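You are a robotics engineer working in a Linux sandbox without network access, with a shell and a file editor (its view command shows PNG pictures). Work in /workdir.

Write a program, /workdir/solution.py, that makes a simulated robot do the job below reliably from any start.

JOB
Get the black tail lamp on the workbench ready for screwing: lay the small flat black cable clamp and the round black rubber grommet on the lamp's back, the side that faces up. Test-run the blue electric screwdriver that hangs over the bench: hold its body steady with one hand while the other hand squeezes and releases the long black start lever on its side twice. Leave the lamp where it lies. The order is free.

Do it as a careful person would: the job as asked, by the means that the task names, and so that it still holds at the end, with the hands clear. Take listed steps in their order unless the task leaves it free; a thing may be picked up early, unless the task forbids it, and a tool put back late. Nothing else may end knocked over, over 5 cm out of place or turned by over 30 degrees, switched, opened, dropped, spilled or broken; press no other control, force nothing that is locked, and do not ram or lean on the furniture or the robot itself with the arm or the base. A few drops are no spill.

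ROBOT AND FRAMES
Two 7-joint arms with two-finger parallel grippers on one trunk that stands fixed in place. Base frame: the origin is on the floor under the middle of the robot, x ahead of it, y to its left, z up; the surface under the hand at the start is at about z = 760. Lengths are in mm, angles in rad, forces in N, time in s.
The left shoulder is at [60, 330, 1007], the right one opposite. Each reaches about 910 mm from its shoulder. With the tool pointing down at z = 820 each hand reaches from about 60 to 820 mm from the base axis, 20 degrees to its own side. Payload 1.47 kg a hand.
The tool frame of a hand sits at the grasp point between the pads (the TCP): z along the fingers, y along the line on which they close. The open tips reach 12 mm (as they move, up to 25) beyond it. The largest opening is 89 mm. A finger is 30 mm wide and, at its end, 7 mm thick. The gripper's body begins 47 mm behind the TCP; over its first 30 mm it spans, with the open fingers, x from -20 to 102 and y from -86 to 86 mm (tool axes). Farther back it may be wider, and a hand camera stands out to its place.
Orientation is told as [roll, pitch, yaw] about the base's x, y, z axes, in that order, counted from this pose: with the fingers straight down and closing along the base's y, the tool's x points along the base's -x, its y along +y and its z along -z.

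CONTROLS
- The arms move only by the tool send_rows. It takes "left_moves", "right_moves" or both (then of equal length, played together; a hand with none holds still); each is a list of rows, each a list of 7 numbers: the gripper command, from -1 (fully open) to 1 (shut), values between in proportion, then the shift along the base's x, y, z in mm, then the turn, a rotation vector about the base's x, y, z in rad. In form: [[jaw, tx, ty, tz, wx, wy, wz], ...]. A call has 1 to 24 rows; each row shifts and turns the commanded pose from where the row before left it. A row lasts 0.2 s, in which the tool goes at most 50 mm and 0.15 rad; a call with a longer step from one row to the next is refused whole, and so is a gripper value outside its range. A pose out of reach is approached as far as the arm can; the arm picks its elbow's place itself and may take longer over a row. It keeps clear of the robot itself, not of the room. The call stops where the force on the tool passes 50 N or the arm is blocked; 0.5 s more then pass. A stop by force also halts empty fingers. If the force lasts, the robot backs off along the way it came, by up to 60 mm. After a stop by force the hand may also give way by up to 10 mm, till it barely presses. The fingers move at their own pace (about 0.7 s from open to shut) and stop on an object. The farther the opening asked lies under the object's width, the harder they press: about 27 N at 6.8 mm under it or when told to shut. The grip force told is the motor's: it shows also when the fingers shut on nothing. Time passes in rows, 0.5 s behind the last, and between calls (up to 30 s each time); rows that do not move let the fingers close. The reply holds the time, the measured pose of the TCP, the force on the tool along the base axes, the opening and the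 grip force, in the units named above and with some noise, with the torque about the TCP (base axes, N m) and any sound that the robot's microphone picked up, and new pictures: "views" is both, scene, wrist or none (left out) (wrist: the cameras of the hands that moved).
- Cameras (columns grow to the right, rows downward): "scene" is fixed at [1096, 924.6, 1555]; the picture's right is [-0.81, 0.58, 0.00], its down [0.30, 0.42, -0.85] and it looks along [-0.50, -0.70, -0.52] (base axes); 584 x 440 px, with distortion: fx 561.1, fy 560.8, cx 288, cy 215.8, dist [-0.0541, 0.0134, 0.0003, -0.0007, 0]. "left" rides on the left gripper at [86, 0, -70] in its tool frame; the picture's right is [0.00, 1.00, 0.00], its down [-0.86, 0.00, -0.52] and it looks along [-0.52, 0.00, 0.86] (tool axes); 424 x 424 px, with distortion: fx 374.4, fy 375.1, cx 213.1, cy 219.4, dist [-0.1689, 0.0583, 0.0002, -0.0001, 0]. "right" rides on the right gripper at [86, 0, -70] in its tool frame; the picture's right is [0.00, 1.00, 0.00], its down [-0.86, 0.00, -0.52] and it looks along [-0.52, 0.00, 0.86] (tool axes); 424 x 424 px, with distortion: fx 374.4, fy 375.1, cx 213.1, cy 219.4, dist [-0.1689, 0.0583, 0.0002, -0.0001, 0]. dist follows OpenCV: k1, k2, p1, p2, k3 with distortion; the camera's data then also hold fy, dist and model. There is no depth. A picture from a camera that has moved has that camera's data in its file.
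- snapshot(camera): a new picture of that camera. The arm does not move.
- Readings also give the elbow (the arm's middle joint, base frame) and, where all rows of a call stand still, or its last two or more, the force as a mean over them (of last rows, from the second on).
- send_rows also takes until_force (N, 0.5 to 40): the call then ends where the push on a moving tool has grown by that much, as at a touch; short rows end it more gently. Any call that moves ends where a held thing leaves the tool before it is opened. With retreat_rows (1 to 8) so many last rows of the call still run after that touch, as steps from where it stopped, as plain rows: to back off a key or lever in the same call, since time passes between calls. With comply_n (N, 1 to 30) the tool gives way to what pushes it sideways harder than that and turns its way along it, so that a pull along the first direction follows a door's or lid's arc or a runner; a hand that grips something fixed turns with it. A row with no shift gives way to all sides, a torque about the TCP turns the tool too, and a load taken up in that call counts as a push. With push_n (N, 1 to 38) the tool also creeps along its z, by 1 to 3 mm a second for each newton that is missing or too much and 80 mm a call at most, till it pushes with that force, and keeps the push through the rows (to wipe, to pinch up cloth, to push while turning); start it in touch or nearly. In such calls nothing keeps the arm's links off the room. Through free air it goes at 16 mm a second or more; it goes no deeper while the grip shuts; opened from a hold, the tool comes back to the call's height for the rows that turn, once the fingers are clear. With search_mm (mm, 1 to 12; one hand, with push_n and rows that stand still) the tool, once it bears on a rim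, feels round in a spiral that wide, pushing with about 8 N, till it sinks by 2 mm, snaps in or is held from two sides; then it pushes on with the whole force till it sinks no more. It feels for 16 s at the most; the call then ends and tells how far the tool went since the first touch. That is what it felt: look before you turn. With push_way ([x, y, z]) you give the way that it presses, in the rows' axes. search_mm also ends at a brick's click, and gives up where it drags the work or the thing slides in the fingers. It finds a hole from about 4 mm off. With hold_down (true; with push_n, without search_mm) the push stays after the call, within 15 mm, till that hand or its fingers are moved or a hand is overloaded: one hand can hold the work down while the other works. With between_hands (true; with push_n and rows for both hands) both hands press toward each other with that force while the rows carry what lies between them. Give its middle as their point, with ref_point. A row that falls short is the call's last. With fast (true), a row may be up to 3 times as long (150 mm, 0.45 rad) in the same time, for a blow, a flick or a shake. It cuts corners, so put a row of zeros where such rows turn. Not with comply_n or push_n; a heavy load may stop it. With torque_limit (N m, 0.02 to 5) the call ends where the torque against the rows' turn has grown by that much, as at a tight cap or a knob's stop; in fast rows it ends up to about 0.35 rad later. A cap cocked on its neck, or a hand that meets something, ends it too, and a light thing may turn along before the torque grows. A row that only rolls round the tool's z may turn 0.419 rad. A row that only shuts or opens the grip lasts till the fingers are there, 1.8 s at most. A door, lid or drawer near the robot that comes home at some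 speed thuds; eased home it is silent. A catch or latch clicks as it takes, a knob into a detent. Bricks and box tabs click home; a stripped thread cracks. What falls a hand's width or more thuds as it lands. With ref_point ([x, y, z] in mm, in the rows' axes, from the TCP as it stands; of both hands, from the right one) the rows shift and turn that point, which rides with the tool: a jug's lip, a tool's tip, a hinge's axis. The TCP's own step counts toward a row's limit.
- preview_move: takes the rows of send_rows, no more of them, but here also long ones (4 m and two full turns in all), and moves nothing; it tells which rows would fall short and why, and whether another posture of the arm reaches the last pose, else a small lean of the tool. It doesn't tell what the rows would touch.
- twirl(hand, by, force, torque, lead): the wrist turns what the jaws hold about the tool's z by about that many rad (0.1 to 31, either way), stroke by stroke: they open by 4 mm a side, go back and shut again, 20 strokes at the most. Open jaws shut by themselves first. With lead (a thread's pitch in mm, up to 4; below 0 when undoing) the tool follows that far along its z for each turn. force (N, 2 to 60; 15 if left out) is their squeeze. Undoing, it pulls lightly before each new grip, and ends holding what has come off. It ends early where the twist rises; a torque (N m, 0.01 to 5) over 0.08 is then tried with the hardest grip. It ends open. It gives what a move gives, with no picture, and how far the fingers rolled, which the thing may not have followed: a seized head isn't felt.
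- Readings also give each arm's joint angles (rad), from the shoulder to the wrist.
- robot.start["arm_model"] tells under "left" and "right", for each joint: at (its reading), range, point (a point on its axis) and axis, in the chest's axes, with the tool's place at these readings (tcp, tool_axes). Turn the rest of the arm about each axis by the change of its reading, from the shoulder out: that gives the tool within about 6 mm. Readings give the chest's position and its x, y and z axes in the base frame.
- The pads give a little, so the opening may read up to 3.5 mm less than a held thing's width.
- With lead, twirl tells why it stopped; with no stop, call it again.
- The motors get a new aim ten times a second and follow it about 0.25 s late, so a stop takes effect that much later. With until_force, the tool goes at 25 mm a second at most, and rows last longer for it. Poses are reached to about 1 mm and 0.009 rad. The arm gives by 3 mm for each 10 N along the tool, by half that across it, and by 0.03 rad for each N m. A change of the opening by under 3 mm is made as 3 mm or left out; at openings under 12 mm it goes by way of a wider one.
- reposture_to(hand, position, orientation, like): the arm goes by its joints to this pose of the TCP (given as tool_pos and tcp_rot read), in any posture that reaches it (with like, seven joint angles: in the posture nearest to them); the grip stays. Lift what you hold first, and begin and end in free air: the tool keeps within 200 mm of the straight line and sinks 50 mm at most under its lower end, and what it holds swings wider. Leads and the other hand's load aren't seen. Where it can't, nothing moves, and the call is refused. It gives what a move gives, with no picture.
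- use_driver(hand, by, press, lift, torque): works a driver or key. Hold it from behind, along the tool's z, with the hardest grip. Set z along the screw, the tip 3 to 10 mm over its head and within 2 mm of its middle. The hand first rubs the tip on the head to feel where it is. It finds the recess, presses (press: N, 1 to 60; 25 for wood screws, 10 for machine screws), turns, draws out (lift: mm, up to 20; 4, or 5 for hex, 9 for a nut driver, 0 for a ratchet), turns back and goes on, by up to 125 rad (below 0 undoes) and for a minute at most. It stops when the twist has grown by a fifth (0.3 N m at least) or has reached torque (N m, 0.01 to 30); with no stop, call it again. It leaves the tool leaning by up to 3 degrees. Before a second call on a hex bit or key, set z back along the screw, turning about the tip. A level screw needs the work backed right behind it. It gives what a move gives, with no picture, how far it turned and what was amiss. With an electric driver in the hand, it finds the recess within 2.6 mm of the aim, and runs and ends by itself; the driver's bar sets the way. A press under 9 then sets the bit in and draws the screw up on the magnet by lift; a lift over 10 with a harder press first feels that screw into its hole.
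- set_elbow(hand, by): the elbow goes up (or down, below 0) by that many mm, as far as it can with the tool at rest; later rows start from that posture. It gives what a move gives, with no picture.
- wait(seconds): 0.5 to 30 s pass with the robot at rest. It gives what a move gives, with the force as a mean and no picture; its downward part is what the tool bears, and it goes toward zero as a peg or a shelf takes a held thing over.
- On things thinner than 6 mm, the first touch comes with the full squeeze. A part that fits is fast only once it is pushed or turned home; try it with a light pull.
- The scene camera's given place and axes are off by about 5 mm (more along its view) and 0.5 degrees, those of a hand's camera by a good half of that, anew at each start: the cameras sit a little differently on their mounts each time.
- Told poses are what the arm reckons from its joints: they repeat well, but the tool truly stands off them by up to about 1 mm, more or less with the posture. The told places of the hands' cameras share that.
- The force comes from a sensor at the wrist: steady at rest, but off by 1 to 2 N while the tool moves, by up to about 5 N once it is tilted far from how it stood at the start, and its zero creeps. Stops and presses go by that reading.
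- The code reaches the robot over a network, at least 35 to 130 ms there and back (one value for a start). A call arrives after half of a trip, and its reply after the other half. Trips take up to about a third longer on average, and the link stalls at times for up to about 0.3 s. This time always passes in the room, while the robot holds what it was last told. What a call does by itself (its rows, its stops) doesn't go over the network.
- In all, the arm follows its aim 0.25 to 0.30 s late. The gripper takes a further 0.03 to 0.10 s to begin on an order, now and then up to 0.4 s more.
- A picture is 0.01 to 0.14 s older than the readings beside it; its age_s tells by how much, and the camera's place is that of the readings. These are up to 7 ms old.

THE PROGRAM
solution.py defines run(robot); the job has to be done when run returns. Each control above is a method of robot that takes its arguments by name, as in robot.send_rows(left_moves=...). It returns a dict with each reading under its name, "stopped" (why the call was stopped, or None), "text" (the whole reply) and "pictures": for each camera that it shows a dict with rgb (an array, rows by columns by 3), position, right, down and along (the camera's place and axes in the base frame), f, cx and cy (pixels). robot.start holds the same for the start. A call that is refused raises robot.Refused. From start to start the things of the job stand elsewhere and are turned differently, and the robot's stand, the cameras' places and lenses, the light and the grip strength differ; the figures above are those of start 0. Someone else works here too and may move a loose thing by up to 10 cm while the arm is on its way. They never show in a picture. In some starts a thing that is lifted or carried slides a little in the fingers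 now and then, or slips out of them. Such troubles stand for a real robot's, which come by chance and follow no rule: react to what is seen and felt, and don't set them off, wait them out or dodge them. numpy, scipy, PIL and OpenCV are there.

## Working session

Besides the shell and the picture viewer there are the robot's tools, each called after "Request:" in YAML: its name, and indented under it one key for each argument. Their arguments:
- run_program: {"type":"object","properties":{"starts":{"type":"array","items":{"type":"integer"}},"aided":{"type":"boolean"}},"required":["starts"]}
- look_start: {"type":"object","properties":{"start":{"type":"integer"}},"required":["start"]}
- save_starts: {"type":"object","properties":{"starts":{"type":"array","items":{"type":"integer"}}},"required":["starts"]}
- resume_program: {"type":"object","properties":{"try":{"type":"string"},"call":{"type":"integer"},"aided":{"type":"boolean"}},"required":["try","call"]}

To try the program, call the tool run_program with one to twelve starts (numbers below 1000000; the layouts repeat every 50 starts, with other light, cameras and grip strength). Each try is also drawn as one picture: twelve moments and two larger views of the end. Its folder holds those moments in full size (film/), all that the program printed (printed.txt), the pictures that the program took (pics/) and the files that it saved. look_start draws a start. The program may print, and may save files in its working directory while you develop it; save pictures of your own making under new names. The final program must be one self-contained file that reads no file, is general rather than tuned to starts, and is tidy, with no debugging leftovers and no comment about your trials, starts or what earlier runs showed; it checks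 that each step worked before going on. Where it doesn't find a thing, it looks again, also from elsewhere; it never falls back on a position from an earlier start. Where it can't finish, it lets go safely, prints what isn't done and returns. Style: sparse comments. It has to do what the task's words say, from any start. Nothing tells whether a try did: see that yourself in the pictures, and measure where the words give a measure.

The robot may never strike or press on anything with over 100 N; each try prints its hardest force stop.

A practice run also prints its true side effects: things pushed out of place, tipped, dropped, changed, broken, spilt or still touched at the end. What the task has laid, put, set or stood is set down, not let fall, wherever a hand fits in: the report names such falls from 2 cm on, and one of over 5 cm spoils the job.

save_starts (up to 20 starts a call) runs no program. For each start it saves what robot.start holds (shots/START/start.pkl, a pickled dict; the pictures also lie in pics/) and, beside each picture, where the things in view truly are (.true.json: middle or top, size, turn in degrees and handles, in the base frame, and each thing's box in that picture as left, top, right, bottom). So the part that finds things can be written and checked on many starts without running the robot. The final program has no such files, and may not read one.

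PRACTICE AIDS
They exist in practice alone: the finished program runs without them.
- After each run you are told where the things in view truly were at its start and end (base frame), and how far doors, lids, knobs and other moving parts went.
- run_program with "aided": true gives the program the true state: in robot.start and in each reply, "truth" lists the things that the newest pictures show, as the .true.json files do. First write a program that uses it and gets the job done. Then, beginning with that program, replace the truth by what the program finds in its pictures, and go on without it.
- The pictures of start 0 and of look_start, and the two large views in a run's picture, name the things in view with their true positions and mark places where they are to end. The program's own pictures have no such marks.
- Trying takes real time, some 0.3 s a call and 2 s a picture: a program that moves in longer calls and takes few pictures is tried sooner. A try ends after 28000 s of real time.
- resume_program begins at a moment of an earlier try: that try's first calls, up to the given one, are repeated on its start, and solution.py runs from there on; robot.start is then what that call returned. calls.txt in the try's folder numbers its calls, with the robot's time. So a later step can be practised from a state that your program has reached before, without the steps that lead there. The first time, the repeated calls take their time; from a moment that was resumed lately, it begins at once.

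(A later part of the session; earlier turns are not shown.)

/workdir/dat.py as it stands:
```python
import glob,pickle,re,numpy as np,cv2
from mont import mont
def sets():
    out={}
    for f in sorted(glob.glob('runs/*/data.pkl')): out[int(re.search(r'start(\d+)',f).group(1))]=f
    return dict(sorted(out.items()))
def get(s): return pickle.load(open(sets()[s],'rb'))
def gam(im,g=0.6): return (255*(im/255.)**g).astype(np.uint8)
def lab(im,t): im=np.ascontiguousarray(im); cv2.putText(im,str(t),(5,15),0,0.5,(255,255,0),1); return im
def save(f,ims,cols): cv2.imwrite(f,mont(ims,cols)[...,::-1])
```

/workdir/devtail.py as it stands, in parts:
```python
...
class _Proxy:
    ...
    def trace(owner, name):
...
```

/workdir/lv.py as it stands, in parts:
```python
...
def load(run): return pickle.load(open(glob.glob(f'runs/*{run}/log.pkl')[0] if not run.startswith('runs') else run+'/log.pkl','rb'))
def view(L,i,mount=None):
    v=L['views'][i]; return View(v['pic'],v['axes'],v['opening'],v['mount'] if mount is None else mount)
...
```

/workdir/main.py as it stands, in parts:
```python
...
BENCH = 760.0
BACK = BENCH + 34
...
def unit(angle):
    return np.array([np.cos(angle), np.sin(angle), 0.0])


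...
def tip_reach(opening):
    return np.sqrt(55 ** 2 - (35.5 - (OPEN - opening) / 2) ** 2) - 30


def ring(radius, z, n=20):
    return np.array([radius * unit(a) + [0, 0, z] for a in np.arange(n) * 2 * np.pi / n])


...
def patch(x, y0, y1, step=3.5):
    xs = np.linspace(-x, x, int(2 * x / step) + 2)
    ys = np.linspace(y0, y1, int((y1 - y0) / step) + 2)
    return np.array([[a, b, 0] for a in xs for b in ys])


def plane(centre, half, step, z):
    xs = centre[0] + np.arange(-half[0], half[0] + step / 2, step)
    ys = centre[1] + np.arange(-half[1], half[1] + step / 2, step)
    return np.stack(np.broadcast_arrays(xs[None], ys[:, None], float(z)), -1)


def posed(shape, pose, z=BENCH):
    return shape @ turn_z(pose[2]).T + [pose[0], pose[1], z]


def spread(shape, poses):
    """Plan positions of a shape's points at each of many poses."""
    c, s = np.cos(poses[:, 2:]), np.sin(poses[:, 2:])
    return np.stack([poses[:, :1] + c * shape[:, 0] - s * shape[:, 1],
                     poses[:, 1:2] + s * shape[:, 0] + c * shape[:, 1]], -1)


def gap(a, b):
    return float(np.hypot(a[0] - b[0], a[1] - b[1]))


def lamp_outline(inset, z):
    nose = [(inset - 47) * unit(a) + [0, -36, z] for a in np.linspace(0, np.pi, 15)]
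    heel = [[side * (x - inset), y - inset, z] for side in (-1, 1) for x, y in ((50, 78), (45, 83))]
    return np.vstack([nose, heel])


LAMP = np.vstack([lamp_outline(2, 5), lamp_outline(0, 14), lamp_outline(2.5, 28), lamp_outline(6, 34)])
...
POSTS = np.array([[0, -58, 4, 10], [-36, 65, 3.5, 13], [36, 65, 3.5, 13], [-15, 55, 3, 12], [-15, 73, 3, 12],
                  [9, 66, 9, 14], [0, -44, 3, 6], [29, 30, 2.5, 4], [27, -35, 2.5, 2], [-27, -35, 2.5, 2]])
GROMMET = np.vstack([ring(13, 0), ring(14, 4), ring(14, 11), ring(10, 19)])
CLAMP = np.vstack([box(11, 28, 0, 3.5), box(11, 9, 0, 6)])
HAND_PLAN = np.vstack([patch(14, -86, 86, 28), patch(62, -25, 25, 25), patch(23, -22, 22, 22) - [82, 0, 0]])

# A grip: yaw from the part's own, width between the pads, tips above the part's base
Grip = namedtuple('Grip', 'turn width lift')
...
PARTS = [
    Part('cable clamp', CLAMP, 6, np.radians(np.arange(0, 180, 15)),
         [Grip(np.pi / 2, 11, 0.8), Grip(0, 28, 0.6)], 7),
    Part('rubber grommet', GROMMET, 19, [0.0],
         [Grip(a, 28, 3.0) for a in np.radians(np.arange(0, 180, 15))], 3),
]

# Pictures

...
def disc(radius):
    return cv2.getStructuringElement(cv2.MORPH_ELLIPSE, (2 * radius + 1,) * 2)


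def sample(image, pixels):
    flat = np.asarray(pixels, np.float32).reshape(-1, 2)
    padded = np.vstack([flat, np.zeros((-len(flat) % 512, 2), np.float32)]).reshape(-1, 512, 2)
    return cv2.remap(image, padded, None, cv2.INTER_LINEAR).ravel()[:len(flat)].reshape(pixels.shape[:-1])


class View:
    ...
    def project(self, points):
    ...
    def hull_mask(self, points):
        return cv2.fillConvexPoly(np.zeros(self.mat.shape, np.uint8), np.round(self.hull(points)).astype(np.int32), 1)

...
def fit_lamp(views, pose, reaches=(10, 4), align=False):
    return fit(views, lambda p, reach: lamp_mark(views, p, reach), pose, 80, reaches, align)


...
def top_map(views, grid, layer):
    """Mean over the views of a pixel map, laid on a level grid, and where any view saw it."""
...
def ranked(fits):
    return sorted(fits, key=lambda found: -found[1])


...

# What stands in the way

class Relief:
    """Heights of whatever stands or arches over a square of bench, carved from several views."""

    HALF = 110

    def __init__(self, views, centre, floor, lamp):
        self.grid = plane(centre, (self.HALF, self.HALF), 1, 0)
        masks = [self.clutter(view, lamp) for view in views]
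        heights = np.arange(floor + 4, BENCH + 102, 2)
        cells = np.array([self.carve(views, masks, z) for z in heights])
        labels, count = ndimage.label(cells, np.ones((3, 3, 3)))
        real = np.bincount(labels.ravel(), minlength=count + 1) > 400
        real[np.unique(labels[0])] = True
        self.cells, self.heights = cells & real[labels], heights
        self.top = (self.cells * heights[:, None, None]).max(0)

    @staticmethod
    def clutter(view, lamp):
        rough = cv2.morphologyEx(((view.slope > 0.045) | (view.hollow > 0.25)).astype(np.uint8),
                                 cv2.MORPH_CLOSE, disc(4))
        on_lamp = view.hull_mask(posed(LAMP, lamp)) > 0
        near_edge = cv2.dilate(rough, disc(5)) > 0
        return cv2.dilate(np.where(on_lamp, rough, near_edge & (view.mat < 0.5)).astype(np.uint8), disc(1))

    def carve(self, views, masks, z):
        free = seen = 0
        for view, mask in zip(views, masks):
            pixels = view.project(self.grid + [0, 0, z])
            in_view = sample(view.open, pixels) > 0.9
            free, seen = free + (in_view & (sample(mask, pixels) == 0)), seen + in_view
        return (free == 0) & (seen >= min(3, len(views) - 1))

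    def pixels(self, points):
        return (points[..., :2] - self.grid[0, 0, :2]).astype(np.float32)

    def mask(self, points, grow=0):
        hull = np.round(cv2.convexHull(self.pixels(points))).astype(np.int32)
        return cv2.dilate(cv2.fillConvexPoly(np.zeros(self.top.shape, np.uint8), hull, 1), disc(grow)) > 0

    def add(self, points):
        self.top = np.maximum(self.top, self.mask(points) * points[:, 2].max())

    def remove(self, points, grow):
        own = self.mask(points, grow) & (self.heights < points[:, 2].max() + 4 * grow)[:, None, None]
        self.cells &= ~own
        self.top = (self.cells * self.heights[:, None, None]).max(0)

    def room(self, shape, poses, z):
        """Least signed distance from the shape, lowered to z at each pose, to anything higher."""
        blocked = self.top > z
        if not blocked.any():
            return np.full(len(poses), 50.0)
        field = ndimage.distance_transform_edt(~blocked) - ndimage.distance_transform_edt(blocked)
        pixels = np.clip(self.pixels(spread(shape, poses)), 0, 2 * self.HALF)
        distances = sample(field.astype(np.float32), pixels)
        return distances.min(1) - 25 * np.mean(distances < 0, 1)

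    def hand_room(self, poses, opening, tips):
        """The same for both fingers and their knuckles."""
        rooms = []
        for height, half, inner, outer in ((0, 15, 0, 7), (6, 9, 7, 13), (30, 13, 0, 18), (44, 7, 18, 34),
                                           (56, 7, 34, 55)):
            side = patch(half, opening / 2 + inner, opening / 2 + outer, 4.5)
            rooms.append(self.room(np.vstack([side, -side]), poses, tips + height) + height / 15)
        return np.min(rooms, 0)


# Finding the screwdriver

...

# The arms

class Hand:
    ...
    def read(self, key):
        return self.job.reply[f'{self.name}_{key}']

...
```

```bash
cd /workdir && cat > t5.py <<'E'
from lv import *
def final(r):
    L=load(r); e=[e for e in L['ev'] if e[0]=='fit_lamp' and len(e[1])==6][-1]
    lamp=e[2][0]; vs=[view(L,i) for i in e[1]]
    lamp,_=fit_lamp(vs,lamp,(2.5,),align=True)
    return L,vs,lamp
if __name__=='__main__':
    ims=[]
    for r in ['007_start0','008_start3','008_start19','008_start23','009_start5','009_start15','009_start13','008_start26']:
        L,vs,lamp=final(r); col=[]
        for z,layer,k in ((3.5,'light',None),(3.5,'slope',2500),(3.5,'hollow',400),(19,'hollow',400)):
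            g=posed(plane((0,0),(52,72),0.6,0),lamp,BACK+z)
            m=top_map(vs,g,layer)[0]
            m=(m-3)*110 if k is None else m*k
            col.append(np.dstack([np.clip(m,0,255).astype(np.uint8)]*3))
        ims.append(np.vstack(col))
    cv2.imwrite('v/a.png',np.hstack(ims))
E
python t5.py
```

```text
(no output)
```

View /workdir/v/a.png

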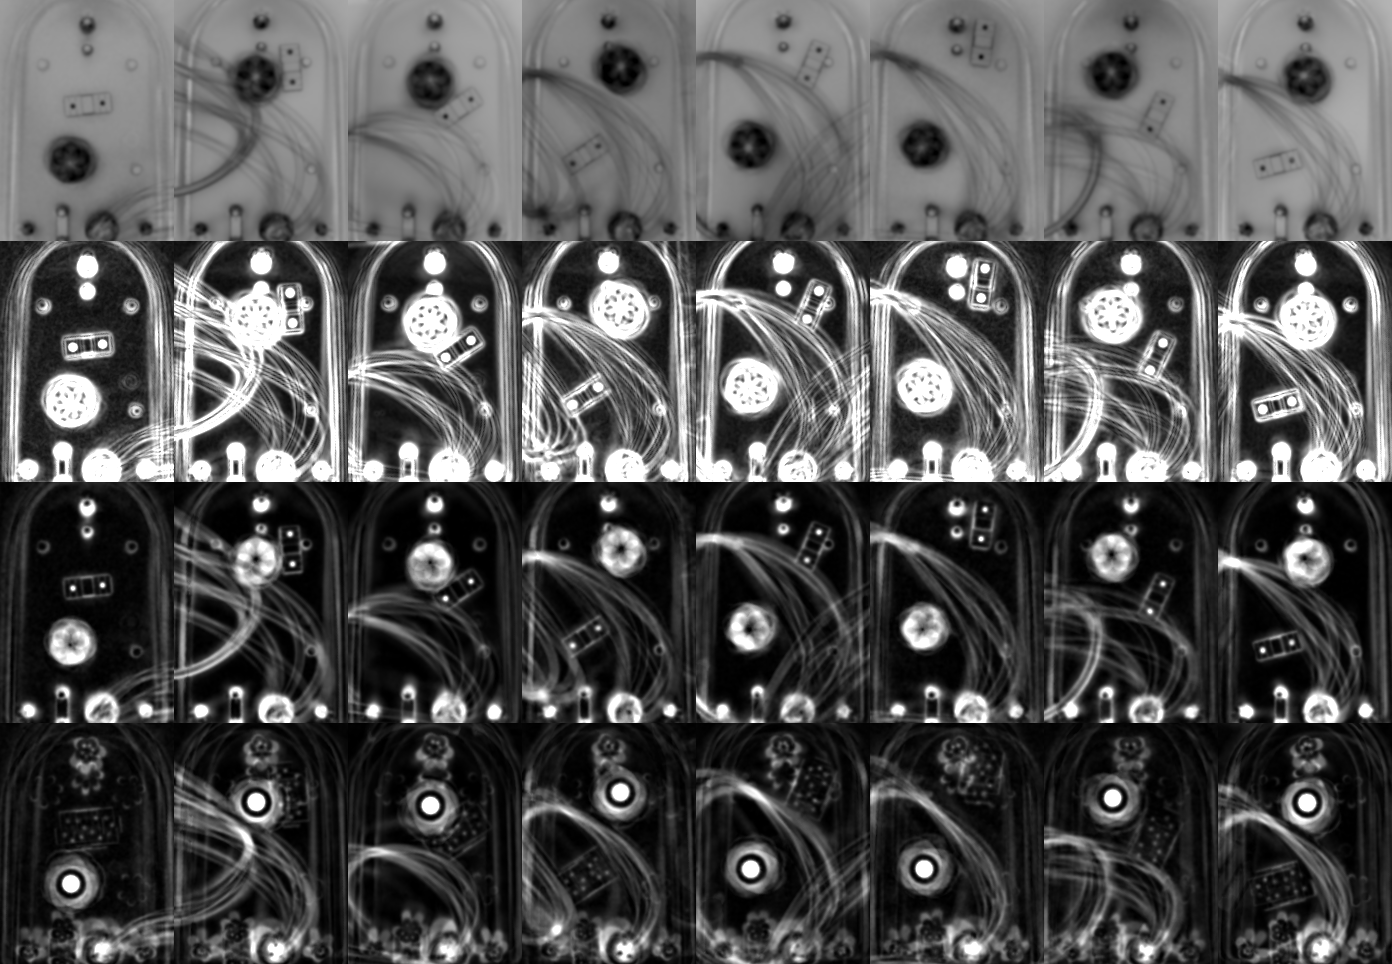

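```bash
cd /workdir && cat > t6.py <<'E'
from t5 import *
import time
Spots=namedtuple('Spots','apart height radius moat')
SP={'cable clamp':Spots(18,3.5,1.0,3.5),'rubber grommet':Spots(0,6,10,20)}
def on_back(views, part, lamp, centre=(0,0), half=(42,76)):
    s=SP[part.name]; step=0.5
    local = plane((0, 0), (64, 98), step, 0)
    light = top_map(views, posed(local, lamp, BACK + s.height), 'light')[0]
    def shifted(image, offset): return ndimage.shift(image, -offset[1::-1] / step, order=0, mode='nearest')
    core = cv2.filter2D(light, -1, disc(int(s.radius / step)) / disc(int(s.radius / step)).sum())
    dark = np.sort([shifted(light, p) for p in ring(s.moat, 0, 12)], 0)[2] - core
    inside = cv2.fillConvexPoly(np.zeros(light.shape,np.uint8), cv2.convexHull(np.round((lamp_outline(8,0)[:,:2]-local[0,0,:2])/step).astype(np.int32)),1)
    dark *= inside
    for x, y, radius, _ in POSTS[:7]:
        dark[np.hypot(local[..., 0] - x, local[..., 1] - y) < radius + 2.5+s.radius/2] = 0
    turns = np.radians(np.arange(0, 180, 4)) if s.apart else [0.0]
    marks = np.array([np.minimum(shifted(dark, s.apart / 2 * unit(a + np.pi / 2)), shifted(dark, s.apart / 2 * unit(a - np.pi / 2))) for a in turns])
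    k, *i = np.unravel_index(marks.argmax(), marks.shape)
    return np.array([*posed(local[tuple(i)], lamp)[:2], lamp[2] + turns[k]]), marks.max()
for r in sorted(glob.glob('runs/00[789]_*')):
    L=load(r); out=[]
    es=[e for e in L['ev'] if e[0]=='fit_lamp' and len(e[1])==6]
    for e in (es[0],es[1],es[-1]):
        vs=[view(L,i) for i in e[1]]; lamp,_=fit_lamp(vs,e[2][0],(2.5,),align=True)
        t=time.time()
        for part,n in zip(PARTS,('black cable clamp','rubber grommet')):
            p,sc=on_back(vs,part,lamp); T=L['truth'][n]
            out.append('%.2f'%sc+('(%.1f)'%gap(p,T['centre']) if e is es[-1] else ''))
    print(r[9:],out,round(time.time()-t,1))
E
python t6.py
```

```text
start0 ['0.05', '0.25', '0.58', '0.25', '0.61(0.9)', '0.84(2.4)'] 0.2
start1 ['0.09', '0.26', '0.30', '0.22', '0.23(1.4)', '0.25(39.5)'] 0.2
start12 ['0.04', '0.13', '0.37', '0.13', '0.36(1.3)', '0.81(1.9)'] 0.2
start16 ['0.07', '0.25', '0.55', '0.24', '0.23(0.4)', '0.90(0.3)'] 0.2
start19 ['0.07', '0.25', '0.61', '0.24', '0.52(0.2)', '0.77(3.6)'] 0.2
start2 ['0.08', '0.24', '0.67', '0.23', '0.57(0.3)', '0.92(1.4)'] 0.2
start23 ['0.08', '0.32', '0.42', '0.34', '0.32(0.4)', '0.82(0.6)'] 0.2
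start25 ['0.09', '0.26', '0.59', '0.28', '0.59(0.6)', '0.84(0.3)'] 0.2
start26 ['0.10', '0.34', '0.47', '0.34', '0.45(0.9)', '0.88(2.6)'] 0.2
start3 ['0.15', '0.25', '0.55', '0.27', '0.54(0.9)', '0.68(2.6)'] 0.2
start8 ['0.08', '0.26', '0.39', '0.26', '0.62(1.0)', '0.83(2.4)'] 0.2
start10 ['0.07', '0.20', '0.56', '0.20', '0.53(1.1)', '0.97(1.6)'] 0.2
start11 ['0.08', '0.16', '0.60', '0.17', '0.40(0.7)', '0.87(2.3)'] 0.2
start13 ['0.07', '0.24', '0.25', '0.25', '0.44(0.7)', '0.83(0.7)'] 0.2
start14 ['0.05', '0.23', '0.64', '0.22', '0.43(0.7)', '0.90(1.4)'] 0.2
start15 ['0.07', '0.24', '0.41', '0.24', '0.52(1.1)', '0.86(1.7)'] 0.2
start17 ['0.08', '0.17', '0.23', '0.19', '0.37(0.6)', '0.78(3.2)'] 0.2
start18 ['0.08', '0.12', '0.39', '0.18', '0.36(0.9)', '0.88(0.5)'] 0.2
start4 ['0.07', '0.21', '0.51', '0.20', '0.38(0.8)', '0.83(2.4)'] 0.2
start5 ['0.08', '0.29', '0.28', '0.30', '0.40(1.4)', '0.77(2.7)'] 0.2
start6 ['0.09', '0.20', '0.50', '0.23', '0.62(1.7)', '0.86(3.8)'] 0.2
start7 ['0.08', '0.18', '0.48', '0.18', '0.42(0.7)', '0.86(2.1)'] 0.2
start9 ['0.09', '0.26', '0.43', '0.25', '0.45(0.4)', '0.81(0.4)'] 0.2
```

```bash
cd /workdir && cp main.py main_v1.py && python - <<'E'
import re,glob,numpy as np
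from main import *
fl=[];pl=[]
for f in glob.glob('runs/00[789]_*/trace.txt'):
    for l in open(f):
        m=re.search(r'uf(3|2.5) p\[.*?, .*?, (.*?)\].* o([\d.]+)',l)
        if m:
            z,o=float(m[2]),float(m[3])
            (fl if m[1]=='3' else pl).append((o,round(z-tip_reach(o),1),'stopped' in l))
for a in (fl,pl):
    a=np.array(a)
    for sel in (a[:,0]<(30 if a[:,1].mean()<780 else 20),a[:,0]>=(30 if a[:,1].mean()<780 else 20)):
        print(a[sel,1].min(),a[sel,1].mean().round(2),a[sel,1].max(),a[sel,2].all(),a[sel,0].min(),a[sel,0].max())
E
python - <<'E'
s=open('/workdir/main.py').read()

# ---- parts table
a=s.index("# A grip: yaw from"); b=s.index("# Pictures")
s=s[:a]+'''# turn: from the part's own yaw; lift: of the tips above its base; slides: how far off its middle the pads may sit
Grip = namedtuple('Grip', 'turn width lift slides')
# The dark spot, or pair of spots, by which a part shows on the black lamp
Spots = namedtuple('Spots', 'apart heights radius moat contrast')
Part = namedtuple('Part', 'name shape height turns grips spots')
Hold = namedtuple('Hold', 'part grip body origin floor')
PARTS = [
    Part('cable clamp', CLAMP, 6, np.radians(np.arange(0, 180, 15)),
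         [Grip(np.pi / 2, 11, 0.8, (4, 8, 13, 18)), Grip(0, 28, 0.6, (4, 8))], Spots(18, (2, 3.5, 5), 1, 3.5, 0.21)),
    Part('rubber grommet', GROMMET, 19, [0.0],
         [Grip(a, 28, 3.0, (3, 6)) for a in np.radians(np.arange(0, 180, 15))], Spots(0, (6,), 10, 20, 0.5)),
]


'''+s[b:]

# ---- part on the back
s=s.replace('''# What stands in the way
''','''def spot_on_back(views, part, lamp):
    """Best pose of a part on the lamp's back, and its contrast as a share of the least that counts."""
    spots, step = part.spots, 0.5
    grid = plane((0, 0), (64, 98), step, 0)
    allowed = np.zeros(grid.shape[:2], np.uint8)
    cv2.fillConvexPoly(allowed, cv2.convexHull(((lamp_outline(7, 0) - grid[0, 0])[:, :2] / step).astype(np.int32)), 1)
    for x, y, radius, _ in POSTS[:7]:
        allowed[np.hypot(grid[..., 0] - x, grid[..., 1] - y) < radius + 2.5 + spots.radius / 2] = 0

    def shifted(image, offset):
        return np.roll(image, -np.round(offset[1::-1] / step).astype(int), (0, 1))

    core, found = disc(int(spots.radius / step)), []
    for height in spots.heights:
        light = top_map(views, posed(grid, lamp, BACK + height), 'light')[0]
        moat = np.sort([shifted(light, offset) for offset in ring(spots.moat, 0, 12)], 0)[2]
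        dark = allowed * (moat - cv2.filter2D(light, -1, core / core.sum()))
        for turn in np.radians(np.arange(0, 180, 4 if spots.apart else 180)):
            offset = spots.apart / 2 * unit(turn + np.pi / 2)
            both = np.minimum(shifted(dark, offset), shifted(dark, -offset))
            place = posed(grid[np.unravel_index(both.argmax(), both.shape)], lamp)
            found.append((np.array([place[0], place[1], lamp[2] + turn]), both.max() / spots.contrast))
    return ranked(found)[0]


def free_mat(views):
    """Places near the middle of the bench with bare mat all round."""
    grid = plane((480, 0), (180, 260), 4, BENCH)
    mat, seen = top_map(views, grid, 'mat')
    room = 4 * ndimage.distance_transform_edt(np.pad(mat * seen > 0.7, 1))[1:-1, 1:-1]
    return grid[room >= min(60, room.max())]


# What stands in the way
''')

# ---- relief
a=s.index("class Relief:"); b=s.index("# Finding the screwdriver")
s=s[:a]+'''class Relief:
    """Heights over a square of bench: of the firm things known to stand there, and of all that the views carve out."""

    HALF = 110

    def __init__(self, views, centre, floor, lamp, leave_out=None):
        self.grid = plane(centre, (self.HALF, self.HALF), 1, 0)
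        clutter = [self.clutter(view, lamp) for view in views]
        others = clutter if leave_out is None else [mask * (1 - cv2.dilate(view.hull_mask(leave_out), disc(5)))
                                                    for view, mask in zip(views, clutter)]
        heights = np.arange(floor + 4, BENCH + 102, 2)
        cells = np.array([self.carve(views, clutter, others, z) for z in heights])
        labels, count = ndimage.label(cells, np.ones((3, 3, 3)))
        real = np.bincount(labels.ravel(), minlength=count + 1) > 400
        if leave_out is None:
            real[np.unique(labels[0])] = True
        self.top = ((cells & real[labels]) * heights[:, None, None]).max(0)
        self.firm, self.fields = np.zeros_like(self.top), {}
        self.add(posed(LAMP, lamp))
        for x, y, radius, height in POSTS:
            self.add(posed(ring(radius, height) + [x, y, 0], lamp, BACK))

    @staticmethod
    def clutter(view, lamp):
        rough = cv2.morphologyEx(((view.slope > 0.045) | (view.hollow > 0.25)).astype(np.uint8),
                                 cv2.MORPH_CLOSE, disc(4))
        on_lamp = view.hull_mask(posed(LAMP, lamp)) > 0
        near_edge = cv2.dilate(rough, disc(5)) > 0
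        return cv2.dilate(np.where(on_lamp, rough, near_edge & (view.mat < 0.5)).astype(np.uint8), disc(1))

    def carve(self, views, clutter, others, z):
        free = seen = filled = 0
        for view, mask, other in zip(views, clutter, others):
            pixels = view.project(self.grid + [0, 0, z])
            in_view = sample(view.open, pixels) > 0.9
            free = free + (in_view & (sample(mask, pixels) == 0))
            filled = filled + (in_view & (sample(other, pixels) > 0))
            seen = seen + in_view
        return (free == 0) & (seen >= 3) & (filled >= 2)

    def pixels(self, points):
        return np.clip(points[..., :2] - self.grid[0, 0, :2], 0, 2 * self.HALF).astype(np.float32)

    def mask(self, points):
        hull = cv2.convexHull(np.round(points[:, :2] - self.grid[0, 0, :2]).astype(np.int32))
        return cv2.fillConvexPoly(np.zeros(self.top.shape, np.uint8), hull, 1) > 0

    def add(self, points):
        self.firm = np.maximum(self.firm, self.mask(points) * points[:, 2].max())
        self.top, self.fields = np.maximum(self.top, self.firm), {}

    def room(self, shape, poses, z, firm=False):
        """Least signed distance from the shape, lowered to z at each pose, to anything higher."""
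        if (z, firm) not in self.fields:
            blocked = np.pad((self.firm if firm else self.top) > z, 1)
            blocked[0, 0] = True
            field = ndimage.distance_transform_edt(~blocked) - ndimage.distance_transform_edt(blocked)
            self.fields[z, firm] = field[1:-1, 1:-1].astype(np.float32)
        distances = sample(self.fields[z, firm], self.pixels(spread(shape, poses)))
        return distances.min(1) - 25 * np.mean(distances < 0, 1)

    def hand_room(self, poses, opening, tips, firm=False):
        """The same for both fingers and their knuckles."""
        rooms = []
        for height, half, inner, outer in FINGER:
            side = patch(half, opening / 2 + inner, opening / 2 + outer, 4.5)
            rooms.append(self.room(np.vstack([side, -side]), poses, tips + height, firm) + height / 15)
        return np.min(rooms, 0)


'''+s[b:]
s=s.replace('''HAND_PLAN =''','''# height above the tip, half width, inner and outer face from the pad
FINGER = [(0, 15, 0, 7), (6, 9, 7, 13), (30, 13, 0, 18), (44, 7, 18, 34), (56, 7, 34, 55)]
HAND_PLAN =''')
s=s.replace('''def gap(a, b):''','''def filled(shape):
    """Points spread over a convex shape's plan."""
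    edge = shape[cv2.convexHull(shape[:, :2].astype(np.float32), returnPoints=False)[:, 0]]
    edge = np.vstack([edge + share * (np.roll(edge, 1, 0) - edge) for share in ((0,) if len(edge) > 8 else (0, 0.25, 0.5, 0.75))])
    return np.vstack([edge.mean(0) + share * (edge - edge.mean(0)) for share in (1, 0.6, 0.2)])


def gap(a, b):''')
open('/workdir/head.py','w').write(s[:s.index("# The arms")])
E
```

```text
759.7 760.32 761.3 True 24.7 25.6
759.9 760.43 761.4 True 41.5 42.5
794.3 795.6 799.8 True 10.7 11.2
794.7 798.16 802.4 True 23.9 27.6
```

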